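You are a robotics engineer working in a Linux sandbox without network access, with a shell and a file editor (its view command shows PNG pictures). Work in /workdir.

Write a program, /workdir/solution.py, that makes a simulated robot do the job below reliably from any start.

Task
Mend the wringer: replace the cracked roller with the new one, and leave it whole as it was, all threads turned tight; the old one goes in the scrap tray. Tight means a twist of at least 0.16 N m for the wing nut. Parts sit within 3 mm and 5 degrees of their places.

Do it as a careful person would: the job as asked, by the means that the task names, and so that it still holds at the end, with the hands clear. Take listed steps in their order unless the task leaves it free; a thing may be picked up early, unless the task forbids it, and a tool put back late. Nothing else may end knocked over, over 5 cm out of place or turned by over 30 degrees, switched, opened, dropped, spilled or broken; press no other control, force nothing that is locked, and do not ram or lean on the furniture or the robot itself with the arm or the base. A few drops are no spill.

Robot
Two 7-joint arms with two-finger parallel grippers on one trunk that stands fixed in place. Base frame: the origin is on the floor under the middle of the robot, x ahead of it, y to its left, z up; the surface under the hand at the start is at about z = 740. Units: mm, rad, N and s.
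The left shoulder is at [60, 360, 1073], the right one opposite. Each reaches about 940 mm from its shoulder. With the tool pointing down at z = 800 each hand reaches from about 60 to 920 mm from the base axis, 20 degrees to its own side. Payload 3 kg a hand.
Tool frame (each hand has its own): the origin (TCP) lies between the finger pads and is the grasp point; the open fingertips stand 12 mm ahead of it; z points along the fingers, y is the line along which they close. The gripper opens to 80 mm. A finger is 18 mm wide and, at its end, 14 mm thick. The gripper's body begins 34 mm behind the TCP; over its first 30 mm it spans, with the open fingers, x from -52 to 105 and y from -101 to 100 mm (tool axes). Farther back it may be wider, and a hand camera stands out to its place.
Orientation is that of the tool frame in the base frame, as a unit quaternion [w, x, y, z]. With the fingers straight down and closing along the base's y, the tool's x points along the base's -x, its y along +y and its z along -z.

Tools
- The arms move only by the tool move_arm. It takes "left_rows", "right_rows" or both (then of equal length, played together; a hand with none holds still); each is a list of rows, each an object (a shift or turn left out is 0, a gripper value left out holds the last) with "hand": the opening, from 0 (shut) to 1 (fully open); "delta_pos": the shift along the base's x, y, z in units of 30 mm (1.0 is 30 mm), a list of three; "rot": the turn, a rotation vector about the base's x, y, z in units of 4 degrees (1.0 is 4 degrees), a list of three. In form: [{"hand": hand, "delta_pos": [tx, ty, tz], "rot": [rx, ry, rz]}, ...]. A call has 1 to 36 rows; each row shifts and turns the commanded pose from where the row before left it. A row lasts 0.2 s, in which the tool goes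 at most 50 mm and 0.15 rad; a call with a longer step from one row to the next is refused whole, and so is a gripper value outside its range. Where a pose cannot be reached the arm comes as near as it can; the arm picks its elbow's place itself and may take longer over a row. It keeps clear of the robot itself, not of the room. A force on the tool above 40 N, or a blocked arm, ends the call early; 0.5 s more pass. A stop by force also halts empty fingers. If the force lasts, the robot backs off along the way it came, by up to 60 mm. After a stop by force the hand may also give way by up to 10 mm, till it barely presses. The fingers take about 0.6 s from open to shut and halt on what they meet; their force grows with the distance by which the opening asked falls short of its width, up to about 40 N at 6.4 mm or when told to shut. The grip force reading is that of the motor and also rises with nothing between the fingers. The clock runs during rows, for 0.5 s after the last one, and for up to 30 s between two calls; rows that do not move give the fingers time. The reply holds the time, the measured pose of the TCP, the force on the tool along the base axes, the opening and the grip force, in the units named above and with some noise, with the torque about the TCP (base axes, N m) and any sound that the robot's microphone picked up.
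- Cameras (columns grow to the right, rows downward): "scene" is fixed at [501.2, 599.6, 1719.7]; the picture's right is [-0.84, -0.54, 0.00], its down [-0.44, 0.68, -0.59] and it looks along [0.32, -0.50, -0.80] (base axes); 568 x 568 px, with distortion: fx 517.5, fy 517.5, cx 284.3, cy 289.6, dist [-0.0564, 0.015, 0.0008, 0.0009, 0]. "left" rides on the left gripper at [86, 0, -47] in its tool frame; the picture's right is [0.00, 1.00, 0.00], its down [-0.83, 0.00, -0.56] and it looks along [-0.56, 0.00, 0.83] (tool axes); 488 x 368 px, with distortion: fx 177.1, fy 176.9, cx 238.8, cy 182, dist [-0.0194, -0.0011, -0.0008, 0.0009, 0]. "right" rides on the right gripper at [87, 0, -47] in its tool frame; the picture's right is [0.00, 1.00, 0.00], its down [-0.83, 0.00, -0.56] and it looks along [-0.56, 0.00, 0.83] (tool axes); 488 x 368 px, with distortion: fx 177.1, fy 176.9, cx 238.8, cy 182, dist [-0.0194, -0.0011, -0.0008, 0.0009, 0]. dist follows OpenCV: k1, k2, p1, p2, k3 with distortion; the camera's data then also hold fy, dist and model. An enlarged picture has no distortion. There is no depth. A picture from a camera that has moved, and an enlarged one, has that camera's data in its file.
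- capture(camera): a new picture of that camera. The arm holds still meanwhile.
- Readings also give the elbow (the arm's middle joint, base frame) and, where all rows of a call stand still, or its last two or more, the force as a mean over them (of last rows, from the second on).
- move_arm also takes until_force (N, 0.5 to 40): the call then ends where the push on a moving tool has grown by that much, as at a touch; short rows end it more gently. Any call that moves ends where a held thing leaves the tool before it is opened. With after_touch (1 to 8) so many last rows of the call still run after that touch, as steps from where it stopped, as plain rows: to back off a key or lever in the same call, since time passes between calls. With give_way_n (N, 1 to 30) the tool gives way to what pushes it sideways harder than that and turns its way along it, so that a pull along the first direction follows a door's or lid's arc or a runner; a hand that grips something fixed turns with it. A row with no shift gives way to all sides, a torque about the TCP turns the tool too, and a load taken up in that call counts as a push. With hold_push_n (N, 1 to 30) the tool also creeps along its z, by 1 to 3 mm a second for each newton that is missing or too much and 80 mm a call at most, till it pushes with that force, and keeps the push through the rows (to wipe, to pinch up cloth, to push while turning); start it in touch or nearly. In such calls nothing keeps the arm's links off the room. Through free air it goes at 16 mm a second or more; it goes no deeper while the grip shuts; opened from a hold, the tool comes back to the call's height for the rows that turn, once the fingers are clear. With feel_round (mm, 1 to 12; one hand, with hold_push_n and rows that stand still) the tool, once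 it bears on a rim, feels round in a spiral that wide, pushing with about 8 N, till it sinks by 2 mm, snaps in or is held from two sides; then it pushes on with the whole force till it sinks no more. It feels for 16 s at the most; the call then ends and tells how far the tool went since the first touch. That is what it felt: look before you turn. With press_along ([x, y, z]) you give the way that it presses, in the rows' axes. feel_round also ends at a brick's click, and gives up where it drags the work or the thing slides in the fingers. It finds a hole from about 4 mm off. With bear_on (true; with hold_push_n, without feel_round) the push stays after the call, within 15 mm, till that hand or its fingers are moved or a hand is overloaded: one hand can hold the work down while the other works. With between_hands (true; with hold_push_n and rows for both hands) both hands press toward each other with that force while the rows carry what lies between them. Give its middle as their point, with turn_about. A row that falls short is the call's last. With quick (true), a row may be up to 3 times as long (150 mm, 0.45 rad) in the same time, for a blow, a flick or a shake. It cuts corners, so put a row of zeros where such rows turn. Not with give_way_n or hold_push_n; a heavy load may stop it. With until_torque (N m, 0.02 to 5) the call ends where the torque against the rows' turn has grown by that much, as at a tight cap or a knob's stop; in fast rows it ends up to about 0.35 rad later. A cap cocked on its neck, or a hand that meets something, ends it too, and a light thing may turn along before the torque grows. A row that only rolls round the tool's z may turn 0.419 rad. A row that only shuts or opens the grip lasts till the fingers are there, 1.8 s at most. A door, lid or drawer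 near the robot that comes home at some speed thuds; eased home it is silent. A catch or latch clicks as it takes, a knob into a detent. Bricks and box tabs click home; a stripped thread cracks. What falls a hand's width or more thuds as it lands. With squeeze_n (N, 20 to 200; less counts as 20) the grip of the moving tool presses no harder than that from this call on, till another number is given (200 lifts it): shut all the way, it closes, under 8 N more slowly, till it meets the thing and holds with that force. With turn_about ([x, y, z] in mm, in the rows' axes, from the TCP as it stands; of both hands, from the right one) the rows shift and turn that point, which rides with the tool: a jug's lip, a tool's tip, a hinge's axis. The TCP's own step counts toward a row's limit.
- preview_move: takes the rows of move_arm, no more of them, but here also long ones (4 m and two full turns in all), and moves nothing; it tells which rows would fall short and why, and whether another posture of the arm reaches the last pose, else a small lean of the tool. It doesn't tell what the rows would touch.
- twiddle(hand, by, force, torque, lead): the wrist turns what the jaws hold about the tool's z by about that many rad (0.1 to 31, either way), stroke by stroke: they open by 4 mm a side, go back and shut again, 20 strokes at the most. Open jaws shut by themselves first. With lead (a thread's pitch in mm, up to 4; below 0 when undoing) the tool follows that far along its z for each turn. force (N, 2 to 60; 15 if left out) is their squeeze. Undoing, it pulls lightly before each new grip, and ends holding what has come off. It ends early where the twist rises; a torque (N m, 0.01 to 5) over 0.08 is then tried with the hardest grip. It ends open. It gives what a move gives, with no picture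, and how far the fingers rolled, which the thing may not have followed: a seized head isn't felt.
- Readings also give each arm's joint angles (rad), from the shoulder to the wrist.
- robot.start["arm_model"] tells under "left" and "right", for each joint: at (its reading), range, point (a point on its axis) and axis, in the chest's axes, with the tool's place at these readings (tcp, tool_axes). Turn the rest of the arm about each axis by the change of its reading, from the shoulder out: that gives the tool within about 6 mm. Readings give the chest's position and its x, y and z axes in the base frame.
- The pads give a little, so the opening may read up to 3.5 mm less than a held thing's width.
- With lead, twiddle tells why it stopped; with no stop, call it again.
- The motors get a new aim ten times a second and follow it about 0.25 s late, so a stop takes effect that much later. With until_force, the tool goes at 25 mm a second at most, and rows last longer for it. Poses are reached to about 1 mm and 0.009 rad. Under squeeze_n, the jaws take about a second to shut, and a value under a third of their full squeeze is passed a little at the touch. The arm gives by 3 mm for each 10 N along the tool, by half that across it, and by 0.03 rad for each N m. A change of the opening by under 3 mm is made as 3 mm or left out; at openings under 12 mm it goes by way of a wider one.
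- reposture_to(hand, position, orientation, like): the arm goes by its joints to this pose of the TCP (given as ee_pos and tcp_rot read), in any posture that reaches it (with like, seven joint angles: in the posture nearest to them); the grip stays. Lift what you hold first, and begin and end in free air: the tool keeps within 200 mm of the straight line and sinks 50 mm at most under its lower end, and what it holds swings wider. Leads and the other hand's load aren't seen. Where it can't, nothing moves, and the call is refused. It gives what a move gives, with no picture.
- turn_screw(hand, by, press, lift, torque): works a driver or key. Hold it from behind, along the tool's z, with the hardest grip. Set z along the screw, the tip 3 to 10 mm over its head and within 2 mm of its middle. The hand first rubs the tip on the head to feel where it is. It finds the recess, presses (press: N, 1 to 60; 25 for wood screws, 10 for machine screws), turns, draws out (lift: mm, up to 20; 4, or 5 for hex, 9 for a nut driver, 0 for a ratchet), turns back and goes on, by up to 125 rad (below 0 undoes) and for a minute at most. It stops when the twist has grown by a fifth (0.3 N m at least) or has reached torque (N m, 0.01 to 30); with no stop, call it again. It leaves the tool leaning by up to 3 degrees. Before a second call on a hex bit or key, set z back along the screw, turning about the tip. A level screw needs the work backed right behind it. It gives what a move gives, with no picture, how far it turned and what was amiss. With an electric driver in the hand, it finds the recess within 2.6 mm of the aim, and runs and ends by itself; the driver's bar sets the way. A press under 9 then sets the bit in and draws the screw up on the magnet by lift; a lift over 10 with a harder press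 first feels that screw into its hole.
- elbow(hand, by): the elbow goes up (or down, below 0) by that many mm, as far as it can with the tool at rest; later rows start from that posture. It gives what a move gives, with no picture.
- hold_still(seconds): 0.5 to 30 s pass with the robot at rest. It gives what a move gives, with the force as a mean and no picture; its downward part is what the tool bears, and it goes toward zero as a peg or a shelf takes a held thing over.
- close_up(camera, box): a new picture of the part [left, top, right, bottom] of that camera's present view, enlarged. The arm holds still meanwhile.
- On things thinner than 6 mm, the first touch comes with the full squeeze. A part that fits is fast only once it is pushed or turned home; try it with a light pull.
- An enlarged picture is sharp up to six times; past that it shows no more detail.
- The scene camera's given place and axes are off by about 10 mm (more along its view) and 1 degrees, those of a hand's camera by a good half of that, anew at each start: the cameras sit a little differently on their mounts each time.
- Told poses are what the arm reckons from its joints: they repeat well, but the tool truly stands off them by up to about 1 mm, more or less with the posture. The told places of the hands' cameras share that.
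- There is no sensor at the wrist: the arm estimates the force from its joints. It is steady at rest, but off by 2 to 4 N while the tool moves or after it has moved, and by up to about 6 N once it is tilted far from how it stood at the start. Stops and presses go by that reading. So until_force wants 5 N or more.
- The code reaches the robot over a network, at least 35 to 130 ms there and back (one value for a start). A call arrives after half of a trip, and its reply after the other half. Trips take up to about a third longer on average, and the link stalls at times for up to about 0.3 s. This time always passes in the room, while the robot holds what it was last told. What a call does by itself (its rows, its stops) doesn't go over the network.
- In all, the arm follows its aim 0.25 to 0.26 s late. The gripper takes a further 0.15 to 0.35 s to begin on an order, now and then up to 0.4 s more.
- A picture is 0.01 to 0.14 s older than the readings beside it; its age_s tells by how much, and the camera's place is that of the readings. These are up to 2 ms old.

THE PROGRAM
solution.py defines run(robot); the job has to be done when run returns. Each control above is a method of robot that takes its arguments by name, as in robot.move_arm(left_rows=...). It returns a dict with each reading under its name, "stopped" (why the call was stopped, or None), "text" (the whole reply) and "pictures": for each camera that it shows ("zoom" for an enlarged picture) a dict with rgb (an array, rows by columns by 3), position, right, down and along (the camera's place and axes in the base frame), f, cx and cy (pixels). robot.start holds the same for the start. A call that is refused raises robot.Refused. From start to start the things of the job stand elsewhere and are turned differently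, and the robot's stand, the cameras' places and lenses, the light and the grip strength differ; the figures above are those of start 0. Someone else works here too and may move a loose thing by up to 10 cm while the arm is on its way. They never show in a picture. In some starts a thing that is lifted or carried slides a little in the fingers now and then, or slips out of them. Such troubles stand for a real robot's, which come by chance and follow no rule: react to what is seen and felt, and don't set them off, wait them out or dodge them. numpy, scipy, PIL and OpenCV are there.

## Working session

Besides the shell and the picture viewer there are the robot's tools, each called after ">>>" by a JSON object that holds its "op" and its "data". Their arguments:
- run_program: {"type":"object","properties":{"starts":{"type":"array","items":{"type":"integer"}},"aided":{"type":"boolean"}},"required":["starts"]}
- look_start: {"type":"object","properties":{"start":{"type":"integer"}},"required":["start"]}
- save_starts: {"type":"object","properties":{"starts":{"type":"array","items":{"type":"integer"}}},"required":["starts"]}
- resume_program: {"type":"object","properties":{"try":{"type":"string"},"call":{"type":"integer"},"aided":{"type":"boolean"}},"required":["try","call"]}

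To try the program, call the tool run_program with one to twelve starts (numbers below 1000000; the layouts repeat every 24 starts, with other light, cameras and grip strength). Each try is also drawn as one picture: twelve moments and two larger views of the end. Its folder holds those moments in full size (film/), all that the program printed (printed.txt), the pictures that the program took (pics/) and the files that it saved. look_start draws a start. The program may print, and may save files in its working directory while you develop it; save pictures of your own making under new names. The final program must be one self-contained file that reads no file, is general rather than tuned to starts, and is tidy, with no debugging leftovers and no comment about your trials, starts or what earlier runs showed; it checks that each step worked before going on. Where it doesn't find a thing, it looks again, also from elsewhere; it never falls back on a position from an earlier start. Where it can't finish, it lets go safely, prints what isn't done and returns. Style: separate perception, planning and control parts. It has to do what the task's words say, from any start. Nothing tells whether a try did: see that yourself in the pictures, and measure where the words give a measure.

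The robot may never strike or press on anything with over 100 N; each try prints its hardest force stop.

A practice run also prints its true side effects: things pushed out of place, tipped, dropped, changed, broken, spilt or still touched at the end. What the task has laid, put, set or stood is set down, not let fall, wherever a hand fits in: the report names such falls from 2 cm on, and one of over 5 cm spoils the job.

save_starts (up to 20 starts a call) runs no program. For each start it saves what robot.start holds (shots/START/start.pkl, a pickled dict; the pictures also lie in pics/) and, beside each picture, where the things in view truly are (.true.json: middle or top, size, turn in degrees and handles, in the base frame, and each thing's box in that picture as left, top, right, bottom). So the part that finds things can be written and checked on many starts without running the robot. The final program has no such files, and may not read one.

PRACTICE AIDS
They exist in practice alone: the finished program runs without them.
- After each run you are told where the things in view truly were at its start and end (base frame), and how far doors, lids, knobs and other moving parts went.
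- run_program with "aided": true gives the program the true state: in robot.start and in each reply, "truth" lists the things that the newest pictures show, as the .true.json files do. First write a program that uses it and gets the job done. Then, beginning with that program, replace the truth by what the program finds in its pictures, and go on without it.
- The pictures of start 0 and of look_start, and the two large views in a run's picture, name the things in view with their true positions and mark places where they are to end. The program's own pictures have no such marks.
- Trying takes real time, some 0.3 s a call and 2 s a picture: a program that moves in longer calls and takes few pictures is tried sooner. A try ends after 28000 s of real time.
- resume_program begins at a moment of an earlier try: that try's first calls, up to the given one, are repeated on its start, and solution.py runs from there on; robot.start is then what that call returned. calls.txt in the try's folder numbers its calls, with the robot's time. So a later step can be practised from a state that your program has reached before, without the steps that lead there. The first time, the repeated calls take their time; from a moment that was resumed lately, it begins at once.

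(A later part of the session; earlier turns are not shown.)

```bash
cd /workdir; for d in runs/012_*; do echo $d; awk '{printf "%s|", $0; print ""}' $d/log.txt | grep -v "^down\|^hover" | sed -e 's/(\[[^]]*\],//' -e 's/ \[\]|//' | cut -c1-150 | awk '{printf "%s ;; ", $0} END{print ""}' | sed -e 's/  */ /g' -e 's/stopped in row . (left hand): the force on the tool changed by as much/TOUCH/g' | cut -c1-1500; done
```

```text
runs/012_start25
grip 10.6 z 768.0 [-0.21 -0.34 6. ] 73.0, 1) 43.7 ;; m 11.4 z 797.2 [-0.11 -0.37 6.2 ] 73.0, 1) 43.7 ;; m 12.9 z 897.4 [ 0.42 -0.32 6.4 ] 73.0, 1) 43.7 ;; m 14.5 z 898.4 [ 0.04 -0.84 7.4 ] 73.0, 4) 43.4 ;; m 16.2 z 897.2 [-0.32 -0.72 7.2 ] 73.0, 4) 43.4 ;; m 17.7 z 788.3 [ 0.09 -0.33 7.3 ] 73.0, 4) 43.4 ;; set 19.4 z 769.3 [ 0.46 -0.54 7.3 ] 73.0, 4) 43.4 TOUCH ["stopped in row 1 (left ha ;; grip 26.4 z 767.8 [ 0.76 -0.52 5.8 ] 73.0, 19) 43.4 ;; m 27.3 z 797.5 [ 1.1 -0.84 5.5 ] 73.0, 19) 43.4 ;; m 28.8 z 897.9 [ 0.24 -0.6 5.9 ] 73.0, 19) 43.4 ;; m 30.5 z 897.7 [0.57 0.13 5.7 ] 73.0, 19) 43.4 ;; m 32.1 z 897.3 [ 0.68 -0.53 6.3 ] 73.0, 19) 43.4 ;; m 33.5 z 787.8 [ 0.49 -0.79 5.8 ] 73.0, 19) 43.4 ;; set 35.3 z 767.8 [0.63 0.01 5.8 ] 73.0, 19) 43.4 TOUCH ["stopped in row 1 (left hand ;; grip 42.5 z 768.0 [-0.55 -0.05 6. ] 73.0, 5) 43.2 ;; m 43.3 z 797.5 [0.25 0.13 6.5 ] 73.0, 5) 43.2 ;; m 44.7 z 897.9 [-0.06 -0.5 5.9 ] 73.0, 5) 43.2 ;; m 46.3 z 898.5 [-0.62 -0.34 6.5 ] 73.0, 5) 43.2 ;; m 48.0 z 897.9 [-0.39 0.11 5.9 ] 73.0, 5) 43.2 ;; m 49.4 z 788.1 [-0.03 -0.42 6.1 ] 73.0, 5) 43.2 ;; set 51.2 z 768.0 [-0.69 -0.53 6. ] 73.0, 5) 43.2 TOUCH ["stopped in row 1 (left ha ;; 
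runs/012_start34
grip 10.6 z 768.5 [-0.29 -0.34 6.5 ] 78.0, 1) 43.5 ;; m 11.6 z 798.3 [-0.08 0.14 6.3 ] 78.0, 1) 43.5 ;; m 13.1 z 897.7 [ 1.11 0.78 135.7 ] 78.0, 5) 0.0 stopped in row 4 (left hand): the held thing left the tool; the comman ['stopped in row 4 (left ha ;; grip 20.4 z 768.1 [0.01 0.09 6.1 ] 78.0, 5) 43.2 ;; m 21.4 z 797.7 [ 0.53 -0.84 6.7 ] 78.0, 5) 43.2 ;; m 22.8 z 898.2 [ 0.54 -0.33 6.2 ] 78.0, 5) 43.2 ;; m 25.1 z 898.5 [ 0.53 -0.85 6.5 ] 78.0, 5) 43.2 ;; m 27.5 z 898.5 [ 0.34 -0.89 6.5 ] 78.0, 5) 43.2 ;; m 28.9 z 788.0 [ 0.25 -0.26 6. ] 78.0, 5) 43.2 ;; set 30.6 z 768.3 [ 0.37 -0.67 6.3 ] 78.0, 5) 43.2 TOUCH ["stopped in row 1 (left ha ;; grip 38.1 z 768.0 [-0.57 -0.27 6. ] 78.0, 23) 43.5 ;; m 39.0 z 797.2 [-0.23 -0.59 6.2 ] 78.0, 23) 43.5 ;; m 40.4 z 897.2 [ 0.08 -0.56 6.2 ] 78.0, 23) 43.5 ;; m 42.0 z 897.5 [ 0.06 -0.23 6.5 ] 78.0, 23) 43.5 ;; m 43.6 z 897.5 [ 0.43 -0.83 6.5 ] 78.0, 23) 43.5 ;; m 45.0 z 787.7 [ 0.19 -0.58 5.7 ] 78.0, 23) 43.5 ;; set 46.8 z 768.1 [-0.28 -0.37 6.1 ] 78.0, 23) 43.5 TOUCH ["stopped in row 1 (left h ;; 
runs/012_start35
grip 9.2 z 768.2 [ 0.05 -0.18 6.2 ] 107.0, 0) 43.7 ;; m 10.0 z 797.2 [-0.37 0.44 6.2 ] 107.0, 0) 43.7 ;; m 11.3 z 898.2 [ 0.19 -0.34 6.2 ] 107.0, 0) 43.7 ;; m 13.1 z 898.5 [-0.11 -0.02 6.5 ] 107.0, 0) 43.7 ;; m 14.7 z 897.4 [-0.45 -0.64 6.4 ] 107.0, 0) 43.7 ;; m 16.0 z 788.5 [-0.93 -0.4 5.5 ] 107.0, 0) 43.7 ;; set 17.8 z 768.0 [-0.65 -0.29 6. ] 107.0, 0) 43.7 TOUCH ["stopped in row 1 (left h ;; grip 24.8 z 768.5 [ 0.58 -0.14 6.5 ] 107.0, 18) 43.4 ;; m 25.7 z 797.8 [1.35 0.1 6.8 ] 107.0, 18) 43.4 ;; m 27.0 z 898.3 [1.47 0.36 6.3 ] 107.0, 18) 43.4 ;; m 29.4 z 898.3 [ 1. -0.12 6.3 ] 107.0, 18) 43.4 ;; m 30.9 z 897.6 [0.78 0.24 6.6 ] 107.0, 18) 43.4 ;; m 32.3 z 788.5 [ 1.39 -0.42 6.5 ] 107.0, 18) 43.4 ;; set 34.1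 z 768.3 [ 0.58 -0.14 6.3 ] 107.0, 18) 43.4 TOUCH ["stopped in row 1 (left ;; grip 41.5 z 768.2 [ 0.9 -0.15 6.2 ] 107.0, 1) 43.5 ;; m 42.4 z 798.5 [ 0.85 -0.36 6.5 ] 107.0, 1) 43.5 ;; m 43.8 z 898.1 [ 1.62 -0.13 6.1 ] 107.0, 1) 43.5 ;; m 46.1 z 898.7 [ 1.28 -0.03 6.7 ] 107.0, 1) 43.5 ;; m 48.4 z 899.1 [ 1.15 -0.28 6.1 ] 107.0, 1) 43.5 ;; m 49.9 z 789.1 [1.61 0.28 6.1 ] 107.0, 1) 43.5 ;; set 51.7 z 768.1 [ 1.71 -0.42 6.1 ] 107.0, 2) 43.5 TOUCH ["stopped in row 1 (left h ;; 
runs/012_start39
grip 10.1 z 768.8 [-0.02 0.33 6.8 ] 73.0, 1) 43.6 ;; m 10.8 z 798.2 [ 0.28 -0.38 7.2 ] 73.0, 1) 43.6 ;; m 12.2 z 898.1 [0.66 0.14 7.1 ] 73.0, 1) 43.6 ;; m 13.7 z 899.0 [-0.07 0.14 7. ] 73.0, 1) 43.6 ;; m 15.4 z 898.1 [-0.18 0.18 7.1 ] 73.0, 1) 43.6 ;; m 16.8 z 788.5 [-0.17 -0.16 6.5 ] 73.0, 1) 43.6 ;; set 18.5 z 768.7 [0.53 0.06 6.7 ] 73.0, 1) 43.6 TOUCH ["stopped in row 1 (left hand) ;; grip 25.7 z 767.3 [-0.23 0.29 5.3 ] 73.0, 17) 43.2 ;; m 26.6 z 797.6 [ 0.13 -0.56 5.6 ] 73.0, 17) 43.2 ;; m 28.0 z 898.0 [ 0.65 -0.19 6. ] 73.0, 17) 43.2 ;; m 29.5 z 897.8 [0.07 0.49 5.8 ] 73.0, 17) 43.2 ;; m 31.1 z 897.6 [ 0.14 -0.65 5.6 ] 73.0, 17) 43.2 ;; m 32.5 z 787.8 [0.51 0.18 5.8 ] 73.0, 17) 43.2 ;; set 34.2 z 767.3 [ 0.21 -0.37 5.3 ] 73.0, 17) 43.2 TOUCH ["stopped in row 1 (left h ;; grip 40.8 z 768.3 [-0.42 -0.38 6.3 ] 73.0, 3) 43.6 ;; m 41.5 z 796.9 [-0.26 -0.52 5.9 ] 73.0, 3) 43.6 ;; m 42.9 z 897.9 [-0.02 -0.09 5.9 ] 73.0, 3) 43.6 ;; m 44.5 z 897.4 [-0.16 -0.26 6.4 ] 73.0, 3) 43.6 ;; m 46.0 z 897.7 [-0.49 -0.26 6.7 ] 73.0, 3) 43.6 ;; m 47.4 z 788.3 [-0.27 0.5 6.3 ] 73.0, 3) 43.6 ;; set 49.2 z 768.4 [-0.5 0.07 6.4 ] 73.0, 3) 43.6 TOUCH ["stopped in row 1 (left ha ;; 
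runs/012_start42
grip 9.3 z 768.4 [-0.58 0.16 6.4 ] 87.0, 96) 43.2 ;; m 10.0 z 798.3 [-0.89 0.07 6.3 ] 87.0, 96) 43.2 ;; m 11.4 z 898.0 [-1.11 -0.21 6. ] 87.0, 96) 43.2 ;; m 12.9 z 898.7 [-0.8 -0.13 6.7 ] 87.0, 96) 43.2 ;; m 14.5 z 898.5 [-0.59 0.06 6.5 ] 87.0, 96) 43.2 ;; m 16.0 z 788.4 [-0.61 -0.36 6.4 ] 87.0, 96) 43.2 ;; set 17.7 z 768.2 [-0.9 -0.33 6.2 ] 87.0, 96) 43.2 TOUCH ["stopped in row 1 (left h ;; grip 24.5 z 768.5 [0.38 0.05 6.5 ] 87.0, 114) 43.5 ;; m 25.2 z 797.9 [ 0.85 -0.45 5.9 ] 87.0, 114) 43.5 ;; m 26.6 z 897.5 [ 0.65 -0.54 6.5 ] 87.0, 114) 43.5 ;; m 28.1 z 898.2 [0.38 0.15 6.2 ] 87.0, 114) 43.5 ;; m 29.7 z 898.1 [ 0.37 -0.04 6.1 ] 87.0, 114) 43.5 ;; m 31.0 z 787.7 [ 0.16 -0.45 6.7 ] 87.0, 114) 43.5 ;; set 32.8 z 768.2 [-0.23 -0.12 6.2 ] 87.0, 114) 43.5 TOUCH ["stopped in row 1 (left ;; grip 39.8 z 768.1 [-0.18 0.05 6.1 ] 87.0, 130) 43.2 ;; m 40.6 z 797.6 [-0.16 0.26 6.6 ] 87.0, 130) 43.2 ;; m 42.0 z 898.7 [-0.35 0.47 6.7 ] 87.0, 130) 43.2 ;; m 43.5 z 898.7 [-0.22 -0.09 6.7 ] 87.0, 129) 43.2 ;; m 45.1 z 898.0 [-0.5 0.05 6. ] 87.0, 129) 43.2 ;; m 46.6 z 788.2 [-0.31 -0.08 6.2 ] 87.0, 129) 43.2 ;; set 48.3 z 768.2 [0.11 0.21 6.2 ] 87.0, 129) 43.2 TOUCH ["stopped in row 1 (left han ;; 
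runs/012_start49
grip 12.4 z 768.2 [-0.02 0. 6.2 ] 73.0, 0) 43.5 ;; m 14.1 z 798.2 [ 0.37 -0.11 6.2 ] 73.0, 0) 43.5 ;; m 15.5 z 898.0 [0. 0.02 6. ] 73.0, 0) 43.5 ;; m 17.9 z 898.4 [0.16 0.57 6.4 ] 73.0, 0) 43.5 ;; m 19.5 z 897.7 [-0.12 0.35 5.7 ] 73.0, 0) 43.5 ;; m 21.0 z 788.2 [0.49 0.26 6.2 ] 73.0, 1) 43.5 ;; set 22.8 z 768.3 [ 0.49 -0.05 6.3 ] 73.0, 0) 43.5 TOUCH ["stopped in row 1 (left ha ;; grip 30.9 z 767.6 [-1.53 0.08 5.6 ] 73.0, 17) 43.2 ;; m 31.8 z 796.9 [-1.56 0.29 5.91] 73.0, 16) 43.2 ;; m 33.2 z 897.3 [-1.25 0.61 5.31] 73.0, 16) 43.2 ;; m 34.9 z 897.9 [-0.76 -0.17 5.9 ] 73.0, 17) 43.2 ;; m 36.5 z 897.9 [-0.85 0.58 5.9 ] 73.0, 17) 43.2 ;; m 38.0 z 788.4 [-1.13 0.02 5.4 ] 73.0, 17) 43.2 ;; set 39.8 z 767.5 [-1.46 -0.38 5.5 ] 73.0, 16) 43.2 TOUCH ["stopped in row 1 (left h ;; grip 47.0 z 768.2 [-0.27 0.1 6.2 ] 73.0, 11) 42.9 ;; m 48.1 z 798.2 [-0.1 0.26 6.2 ] 73.0, 11) 42.9 ;; m 49.5 z 898.8 [-0.11 0.27 6.8 ] 73.0, 11) 42.9 ;; m 51.2 z 898.5 [-0.09 -0.05 6.5 ] 73.0, 11) 42.9 ;; m 52.9 z 898.6 [ 0.25 -0.26 6.6 ] 73.0, 11) 42.9 ;; m 54.3 z 788.3 [ 0.12 -0.35 6.3 ] 73.0, 11) 42.9 ;; set 56.1 z 768.1 [-0.01 -0.08 6.1 ] 73.0, 11) 42.9 TOUCH ["stopped in row 1 (left h ;; 
runs/012_start58
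grip 9.8 z 766.8 [-0.27 0.26 4.8 ] 78.0, 0) 43.5 ;; m 10.8 z 797.4 [0.32 0.13 5.4 ] 78.0, 0) 43.5 ;; m 12.1 z 896.7 [-0.02 -0.08 4.7 ] 78.0, 0) 43.5 ;; m 13.7 z 897.5 [ 0.35 -0.29 4.5 ] 78.0, 0) 43.5 ;; m 15.4 z 897.6 [-0.78 0.17 4.6 ] 78.0, 0) 43.5 ;; m 16.8 z 787.3 [-0.22 -0.06 5.3 ] 78.0, 0) 43.5 ;; set 18.6 z 766.7 [0.24 0.25 4.7 ] 78.0, 0) 43.5 TOUCH ["stopped in row 1 (left hand) ;; grip 25.6 z 767.6 [-0.04 -0.1 5.6 ] 78.0, 16) 43.3 ;; m 26.4 z 795.7 [-0.61 0.04 5.7 ] 78.0, 16) 43.3 ;; m 27.9 z 897.8 [-0.65 -0.17 5.8 ] 78.0, 16) 43.3 ;; m 29.4 z 898.1 [-0.31 -0.04 6.1 ] 78.0, 16) 43.3 ;; m 31.0 z 897.2 [-0.35 0.38 5.2 ] 78.0, 16) 43.3 ;; m 32.4 z 788.1 [0.27 0.24 6.1 ] 78.0, 17) 43.3 ;; set 34.2 z 767.5 [-0.27 0.67 5.5 ] 78.0, 16) 43.3 TOUCH ["stopped in row 1 (left h ;; grip 41.4 z 768.0 [-0.33 -0.12 6. ] 78.0, 11) 42.9 ;; m 42.4 z 797.2 [-0.07 0.65 6.2 ] 78.0, 12) 42.9 ;; m 43.7 z 897.7 [-0.17 0.16 6.7 ] 78.0, 12) 42.9 ;; m 45.3 z 897.5 [ 0.03 -0.39 6.5 ] 78.0, 11) 42.9 ;; m 46.9 z 898.2 [-0.08 0.54 6.2 ] 78.0, 11) 42.9 ;; m 48.4 z 787.8 [0.41 0.43 5.8 ] 78.0, 11) 42.9 ;; set 50.2 z 767.6 [-0.2 0.45 5.6 ] 78.0, 11) 42.9 TOUCH ["stopped in row 1 (left h ;; 
runs/012_start59
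grip 10.0 z 768.6 [ 0.54 -1.07 6.6 ] 107.0, 1) 43.5 ;; m 10.8 z 798.1 [ 0.14 -0.46 7.1 ] 107.0, 1) 43.5 ;; m 12.1 z 898.2 [ 0.55 -0.75 7.2 ] 107.0, 1) 43.5 ;; m 13.7 z 898.7 [-0.01 -0.3 6.7 ] 107.0, 1) 43.5 ;; m 15.2 z 897.8 [ 0.3 -1.36 6.8 ] 107.0, 1) 43.5 ;; m 16.7 z 788.0 [ 0.03 -1.12 7. ] 107.0, 1) 43.5 ;; set 18.5 z 768.6 [ 0.75 -1.03 6.6 ] 107.0, 1) 43.5 TOUCH ["stopped in row 1 (left h ;; grip 25.3 z 768.2 [ 0.14 -0.79 6.2 ] 107.0, 17) 43.2 ;; m 26.8 z 797.6 [-0.18 -0.37 6.6 ] 107.0, 17) 43.2 ;; m 28.9 z 897.5 [-0.77 -0.55 6.5 ] 107.0, 17) 43.2 ;; m 30.5 z 897.6 [-0.61 -1.03 5.6 ] 107.0, 17) 43.2 ;; m 32.0 z 898.1 [ 0.02 -0.41 6.1 ] 107.0, 17) 43.2 ;; m 33.4 z 786.9 [-0.43 -1.28 5.9 ] 107.0, 17) 43.2 ;; set 35.1 z 767.7 [ 0.18 -0.89 5.7 ] 107.0, 17) 43.2 TOUCH ["stopped in row 1 (left ;; grip 41.3 z 767.3 [ 0.33 -0.8 5.31] 107.0, 6) 43.2 ;; m 42.0 z 797.7 [ 0.62 -0.4 5.71] 107.0, 6) 43.2 ;; m 43.5 z 898.0 [ 0.11 -0.48 6. ] 107.0, 6) 43.2 ;; m 45.1 z 897.9 [ 0. -1.13 5.9 ] 107.0, 6) 43.2 ;; m 46.6 z 897.3 [-0.18 -0.88 5.3 ] 107.0, 6) 43.2 ;; m 48.0 z 787.8 [ 0.06 -0.6 5.8 ] 107.0, 6) 43.2 ;; set 49.8 z 767.5 [-0.1 -1.47 5.5 ] 107.0, 6) 43.2 TOUCH ["stopped in row 1 (left h ;; 
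```

```bash
cd /workdir && ls && cat lib0.py && cat ut.py && cat tab.py && cat mont.py && ls runs
```

```text
lib0.py
mont.py
pics
runs
shots
solution.py
start0
tab.py
ut.py
v
import numpy as np, pickle, time
from scipy.spatial.transform import Rotation as Rot
from PIL import Image
np.set_printoptions(precision=2,suppress=True,linewidth=200)
def quat2R(q): return Rot.from_quat([q[1],q[2],q[3],q[0]]).as_matrix()
DOWN=np.array([[-1.,0,0],[0,1,0],[0,0,-1]])
def Rz(a): return Rot.from_rotvec([0,0,np.radians(a)]).as_matrix()
def Ry(a): return Rot.from_rotvec([0,np.radians(a),0]).as_matrix()
def Rx(a): return Rot.from_rotvec([np.radians(a),0,0]).as_matrix()
def rv(R): return Rot.from_matrix(R).as_rotvec()
class Bot:
    def __init__(s,robot):
        s.r=robot; s.last=robot.start; s.n=0
        s.cmd={h:s.pose(h) for h in ('left','right')}; s.verbose=True
    def pose(s,h): return np.array(s.last[h+'_ee_pos']),quat2R(s.last[h+'_tcp_rot'])
    def sync(s,h): s.cmd[h]=s.pose(h)
    def play(s,h,d,w,n,hand=None,tail=0,what='go',**kw):
        row={'delta_pos':list(d/n/30),'rot':list(np.degrees(w)/n/4)}
        if hand is not None: row['hand']=hand
        rows=[dict(row) for _ in range(n)]+[{} for _ in range(tail)]
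        p0,R0=s.cmd[h]; s.cmd[h]=(p0+d,Rot.from_rotvec(w).as_matrix()@R0)
        while rows:
            s.last=s.r.move_arm(**{h+'_rows':rows[:36]},**kw); rows=rows[36:]
            if s.last['stopped']: s.sync(h); break
        if any(k in kw for k in ('give_way_n','hold_push_n')): s.sync(h)
        s.log(h,what)
        for ln in s.last['text'].split('\n'):
            if 'sound' in ln or 'heard' in ln or 'reach' in ln: print('   !!',ln)
        return s.last
    def both(s,rows,**kw):
        s.last=s.r.move_arm(**{h+'_rows':r for h,r in rows.items()},**kw)
        for h in rows: s.sync(h); s.log(h,'both')
    def go(s,h,p=None,R=None,step=45,rstep=0.14,**kw):
        if p is not None and kw.pop('anchor',True): s.cmd[h]=(s.pose(h)[0],s.cmd[h][1])
        if np.linalg.norm(rv(s.pose(h)[1]@s.cmd[h][1].T))>0.015: s.cmd[h]=(s.cmd[h][0],s.pose(h)[1])
        p0,R0=s.cmd[h]
        d=(np.array(p,float)-p0) if p is not None else np.zeros(3)
        w=rv(R@R0.T) if R is not None else np.zeros(3)
        n=max(1,int(np.ceil(max(np.linalg.norm(d)/step,np.linalg.norm(w)/rstep))))
        return s.play(h,d,w,n,**kw)
    def by(s,h,d,**kw): return s.go(h,s.cmd[h][0]+np.array(d,float),anchor=False,**kw)
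    def roll(s,h,deg,dz=0,rstep=0.4,**kw):
        n=max(1,int(np.ceil(abs(np.radians(deg))/rstep)))
        return s.play(h,np.array([0,0,dz],float),-s.cmd[h][1][:,2]*np.radians(deg),n,what='roll',**kw)
    def log(s,h,what):
        l=s.last; p,R=s.pose(h); pc,Rc=s.cmd[h]
        if s.verbose: print(what,h[0],'t',l['time_s'],p,'yaw %.0f'%np.degrees(np.arctan2(-R[1,0],-R[0,0])),'e',p-pc,np.degrees(rv(R@Rc.T)),'F',l[h+'_force'],'T',l[h+'_ft_torque'],'gap',l[h+'_finger_gap'],l[h+'_gripper_force'],(l['stopped'] or '')[:70],l.get('sound','') or '')
    def grip(s,h,mm,**kw):
        s.last=s.r.move_arm(**{h+'_rows':[{'hand':mm/80}]},**kw)
        if s.last['stopped']: s.sync(h)
        s.log(h,'grip'); return s.last
    def still(s,h,t=0.5):
        s.last=s.r.hold_still(seconds=t); s.log(h,'still')
    def cap(s,c,name):
        r=s.r.capture(camera=c); p=r['pictures'][c]; s.save(p,name,r); s.lastcap=r; return p
    def zoom(s,c,box,name):
        r=s.r.close_up(camera=c,box=[int(b) for b in box]); p=r['pictures']['zoom']; s.save(p,name,r); return p
    def save(s,p,name,r):
        Image.fromarray(p['rgb']).save(name+'.png'); pickle.dump((p,{k:v for k,v in r.items() if k!='pictures'},{k:v for k,v in s.last.items() if k!='pictures'}),open(name+'.pkl','wb'))
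    def campose(s,c):
        p1,R1=s.pose(c)
        return dict(position=p1+R1@[86.5,0,-47],right=R1@[0,1,0],down=R1@[-.827,0,-.562],along=R1@[-.562,0,.827],f=177.1,cx=238.8,cy=182)
    def zoomat(s,c,X,half,name):
        u=proj(s.campose(c),X); hy=half*.754
        u=np.clip(u,[half,hy],[488-half,368-hy])
        return s.zoom(c,[u[0]-half,u[1]-hy,u[0]+half,u[1]+hy],name)
    def truth(s,name):
        return [(t['centre'],t['yaw'],t['tilt']) for t in s.last['truth'] if t['name']==name]
def proj(p,X):
    d=np.array(X,float)-p['position']
    return np.array([p['cx']+p['f']*(d@p['right'])/(d@p['along']),p['cy']+p['f']*(d@p['down'])/(d@p['along'])])

SG={'left':1,'right':-1}
def rollrows(deg,dz=0):
    n=max(1,int(np.ceil(abs(deg)/23.9)))
    return [{'rot':[0,0,deg/n/4],'delta_pos':[0,0,dz/n/30]} for _ in range(n)]
import numpy as np, pickle, cv2, sys
np.set_printoptions(precision=2,suppress=True,linewidth=200)
def load(f): return pickle.load(open(f,'rb'))
def ray(p,u,v):
    K=np.array([[p['f'],0,p['cx']],[0,p.get('fy',p['f']),p['cy']],[0,0,1]])
    n=cv2.undistortPoints(np.array([[[u,v]]],float),K,np.array(p.get('dist',np.zeros(5)),float))[0,0]
    return p['right']*n[0]+p['down']*n[1]+p['along']
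def onz(p,u,v,z):
    d=ray(p,u,v); return p['position']+d*(z-p['position'][2])/d[2]
import json,glob,pickle,sys
for s in range(24):
    th={}
    for c in ['scene','left','right']:
        for t in json.load(open(f'shots/{s}/pics/000_{c}.true.json'))['things']:
            k=(t['name'],tuple(t.get('centre',t.get('top'))))
            th[k]=t
    d=pickle.load(open(f'shots/{s}/start.pkl','rb'))
    print('---',s,d['left_ee_pos'],d['right_ee_pos'],d['chest position'],d['pictures']['scene']['position'])
    for k,t in sorted(th.items()):
        print('   ',k,t.get('size'),t.get('yaw'),t.get('tilt'),t.get('handles',''),t.get('now',''))
import sys
from PIL import Image, ImageDraw
out=sys.argv[1]; cols=int(sys.argv[2]); fs=sys.argv[3:]
rot=False; sc=1
if fs[0]=='-r': rot=True; fs=fs[1:]
if fs[0].startswith('-s'): sc=float(fs[0][2:]); fs=fs[1:]
ims=[Image.open(f).convert('RGB') for f in fs]
if rot: ims=[i.rotate(180) for i in ims]
if sc!=1: ims=[i.resize((int(i.width*sc),int(i.height*sc)),Image.LANCZOS) for i in ims]
w=max(i.width for i in ims); h=max(i.height for i in ims)
M=Image.new('RGB',(w*cols,h*((len(ims)+cols-1)//cols)))
for k,i in enumerate(ims):
    ImageDraw.Draw(i).text((3,3),'/'.join(fs[k].split('/')[-2:]),fill=(255,0,0))
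    M.paste(i,(w*(k%cols),h*(k//cols)))
M.save(out)
003_start1
004_start1
005_start1
006_start1
007_start1
008_start1
009_start1
010_start1
011_start25
011_start34
011_start35
011_start39
011_start42
011_start49
011_start58
011_start59
011_start63
011_start66
012_start25
012_start34
012_start35
012_start39
012_start42
012_start49
012_start58
012_start59
```

View /workdir/start0/pics/000_scene.png

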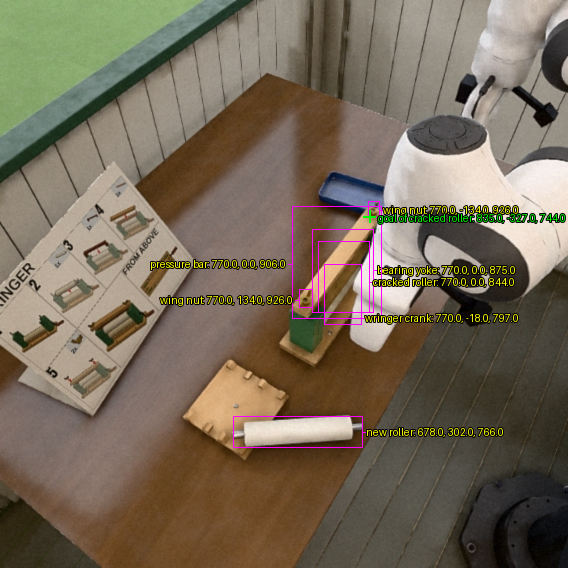

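```bash
cd /workdir && ls runs/008_start1 runs/006_start1 runs/011_start25 runs/003_start1 runs/004_start1 runs/009_start1 | tr '\n' ' '; python3 mont.py v/a.png 4 -r runs/011_start*/survey_left.png runs/011_start{25,34}/survey_right.png; python3 tab.py | head -30
```

```text
runs/003_start1: calls.txt card.pkl card.png cardz.pkl cardz.png film film.png pics printed.txt rack.pkl rack.png rackz.pkl rackz.png solution.py w1.pkl w1.png w1z.pkl w1z.png w2.pkl w2.png w2z.pkl w2z.png w2zb.pkl w2zb.png  runs/004_start1: calls.txt card.pkl card.png card0.pkl card0.png card1.pkl card1.png card2.pkl card2.png card3.pkl card3.png film film.png nutgrip.pkl nutgrip.png nutgrip_full.pkl nutgrip_full.png nutin.pkl nutin.png nutin_full.pkl nutin_full.png nutside.pkl nutside.png nutside2.pkl nutside2.png nutside_full.pkl nutside_full.png nuttop.pkl nuttop.png nuttop_full.pkl nuttop_full.png nutturn.pkl nutturn.png nutturn_full.pkl nutturn_full.png nuttw.pkl nuttw.png nuttw_full.pkl nuttw_full.png pics printed.txt solution.py  runs/006_start1: bar_grip.pkl bar_grip.png bar_lift.pkl bar_lift.png calls.txt film film.png held_left.pkl held_left.png held_right.pkl held_right.png over_left.pkl over_left.png over_right.pkl over_right.png pics printed.txt solution.py stud_left.pkl stud_left.png stud_right.pkl stud_right.png tab_left.pkl tab_left.png tab_right.pkl tab_right.png  runs/008_start1: bar.pkl bar.png bar_p0.pkl bar_p0.png bar_p1.pkl bar_p1.png calls.txt film film.png frame.pkl frame.png frame_z0.pkl frame_z0.png old_grip.pkl old_grip.png old_lift.pkl old_lift.png olift.pkl olift.png olift_z0.pkl olift_z0.png pics postL.pkl postL.png postL_z0.pkl postL_z0.png printed.txt slotL.pkl slotL.png slotL_z0.pkl slotL_z0.png slotR.pkl slotR.png slotR_z0.pkl slotR_z0.png solution.py tray.pkl tray.png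 ylift.pkl ylift.png ylift2.pkl ylift2.png ylift2_z0.pkl ylift2_z0.png ylift3.pkl ylift3.png ylift3_z0.pkl ylift3_z0.png ylift_z0.pkl ylift_z0.png yoke.pkl yoke.png yoke2.pkl yoke2.png yoke2_z0.pkl yoke2_z0.png yokeL.pkl yokeL.png yokeL2.pkl yokeL2.png yokeL2_z0.pkl yokeL2_z0.png yokeL_z0.pkl yokeL_z0.png yoke_grip.pkl yoke_grip.png yoke_lift.pkl yoke_lift.png yoke_z0.pkl yoke_z0.png  runs/009_start1: calls.txt film film.png hover_left.pkl hover_left.png hover_right.pkl hover_right.png pics printed.txt solution.py  runs/011_start25: calls.txt film film.png pics printed.txt solution.py survey_left.pkl survey_left.png survey_right.pkl survey_right.png --- 0 [592.4, 203.6, 1137.7] [632.8, -216.1, 1138.1] [0.1, -0.1, 1073.0] [ 501.2  599.6 1719.7]
    ('bearing yoke', (770.0, 0.0, 875.0)) [246.0, 26.0, 46.0] -90.0 0  
    ('cracked roller', (770.0, 0.0, 844.0)) [244.0, 44.0, 44.0] -90.0 0  
    ('new roller', (678.0, 302.0, 766.0)) [244.0, 44.0, 44.0] -142.0 36  
    ('pressure bar', (770.0, 0.0, 906.0)) [304.0, 34.0, 16.0] -90.0 0  
    ('scrap', (835.0, -327.0, 744.0)) [284.0, 94.0] 9.0 None  
    ('wing nut', (770.0, -134.0, 926.0)) [42.0, 18.0, 22.0] -90.0 0  
    ('wing nut', (770.0, 134.0, 926.0)) [42.0, 18.0, 22.0] -90.0 0  
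    ('wringer crank', (770.0, -18.0, 797.0)) None None None [[770.0, -200.0, 756.0]] 0.0
--- 1 [550.6, 166.2, 1139.6] [580.5, -249.3, 1213.0] [0.1, 0.0, 1073.1] [ 414.1  737.4 1594.5]
    ('bearing yoke', (720.0, 0.0, 875.0)) [246.0, 26.0, 46.0] -90.0 0  
    ('cracked roller', (720.0, 0.0, 844.0)) [244.0, 44.0, 44.0] -90.0 0  
    ('new roller', (595.0, 209.0, 762.0)) [244.0, 44.0, 44.0] 73.0 0  
    ('pressure bar', (720.0, 0.0, 906.0)) [304.0, 34.0, 16.0] -90.0 0  
    ('scrap', (790.0, -268.0, 744.0)) [284.0, 94.0] 19.0 None  
    ('wing nut', (720.0, -134.0, 926.0)) [42.0, 18.0, 22.0] -90.0 0  
    ('wing nut', (720.0, 134.0, 926.0)) [42.0, 18.0, 22.0] -90.0 0  
    ('wringer crank', (720.0, -18.0, 797.0)) None None None [[720.0, -200.0, 756.0]] 0.0
--- 2 [631.6, 258.5, 1125.3] [518.1, -152.0, 1135.2] [-0.1, 0.2, 1073.0] [ 666.4 1193.1 1773.6]
    ('bearing yoke', (770.0, 50.0, 875.0)) [246.0, 26.0, 46.0] -90.0 0  
    ('cracked roller', (770.0, 50.0, 844.0)) [244.0, 44.0, 44.0] -90.0 0  
    ('new roller', (576.0, 403.0, 762.0)) [244.0, 44.0, 44.0] -85.0 32  
    ('pressure bar', (770.0, 50.0, 906.0)) [304.0, 34.0, 16.0] -90.0 0  
    ('scrap', (773.0, -282.0, 744.0)) [284.0, 94.0] 5.0 None  
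    ('wing nut', (770.0, -84.0, 926.0)) [42.0, 18.0, 22.0] -90.0 0  
    ('wing nut', (770.0, 184.0, 926.0)) [42.0, 18.0, 22.0] -90.0 0  
    ('wringer crank', (770.0, 32.0, 797.0)) None None None [[770.0, -150.0, 756.0]] 0.0
--- 3 [598.3, 275.2, 1202.1] [648.3, -236.5, 1124.7] [-0.0, 0.0, 1072.8] [ 679.3 1048.9 1864.2]
    ('bearing yoke', (720.0, 0.0, 875.0)) [246.0, 26.0, 46.0] -90.0 0  
    ('cracked roller', (720.0, 0.0, 844.0)) [244.0, 44.0, 44.0] -90.0 0  
```

View /workdir/v/a.png

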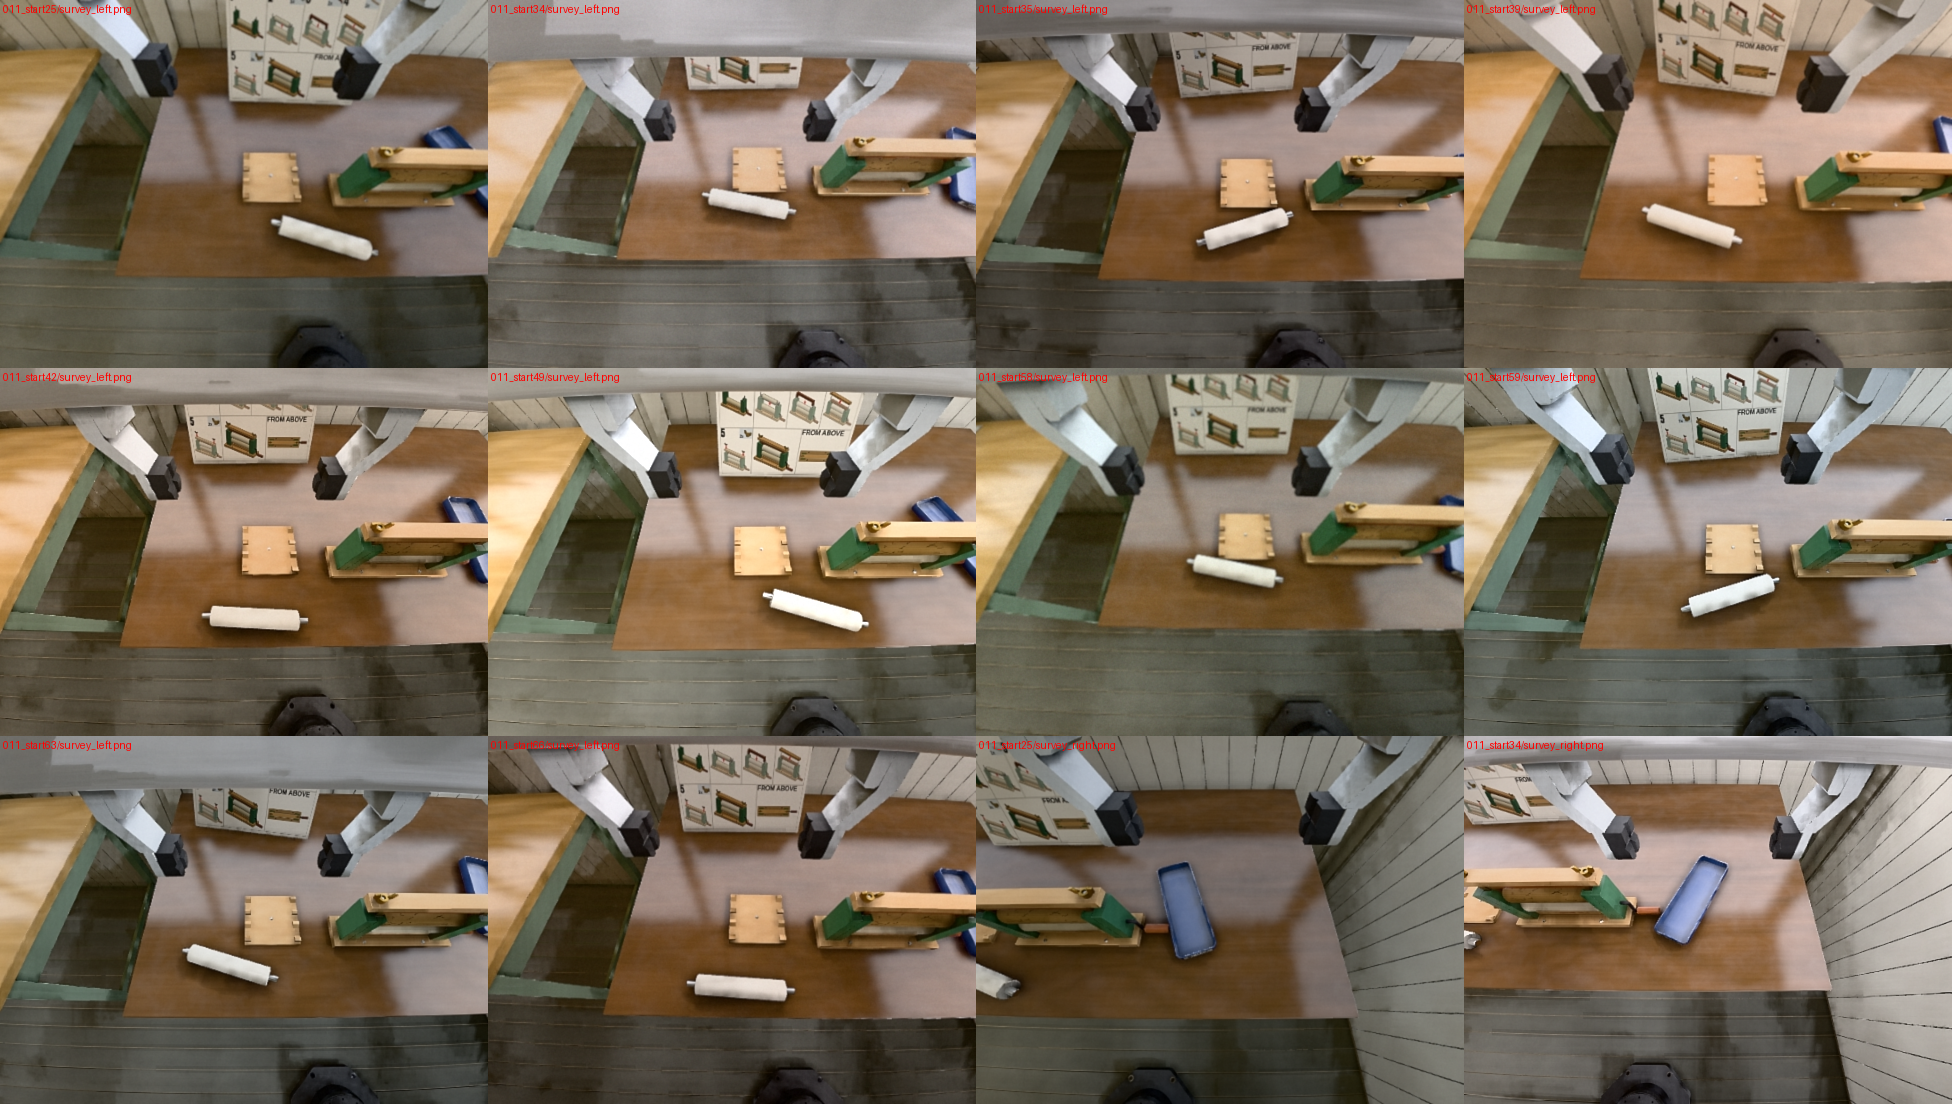

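```bash
cd /workdir && python3 mont.py v/a.png 4 -r runs/003_start1/{w1z,w2z,w2zb}.png runs/004_start1/{nutside,nutside2,nuttop}.png runs/006_start1/{held_left,stud_left,tab_left,over_left,bar_grip,bar_lift}.png; python3 mont.py v/b.png 4 -r runs/008_start1/{bar,bar_p0,yoke,yokeL,yokeL_z0,yoke_lift,ylift,ylift2_z0,olift,postL_z0,frame,slotL_z0}.png
```

```text
(no output)
```

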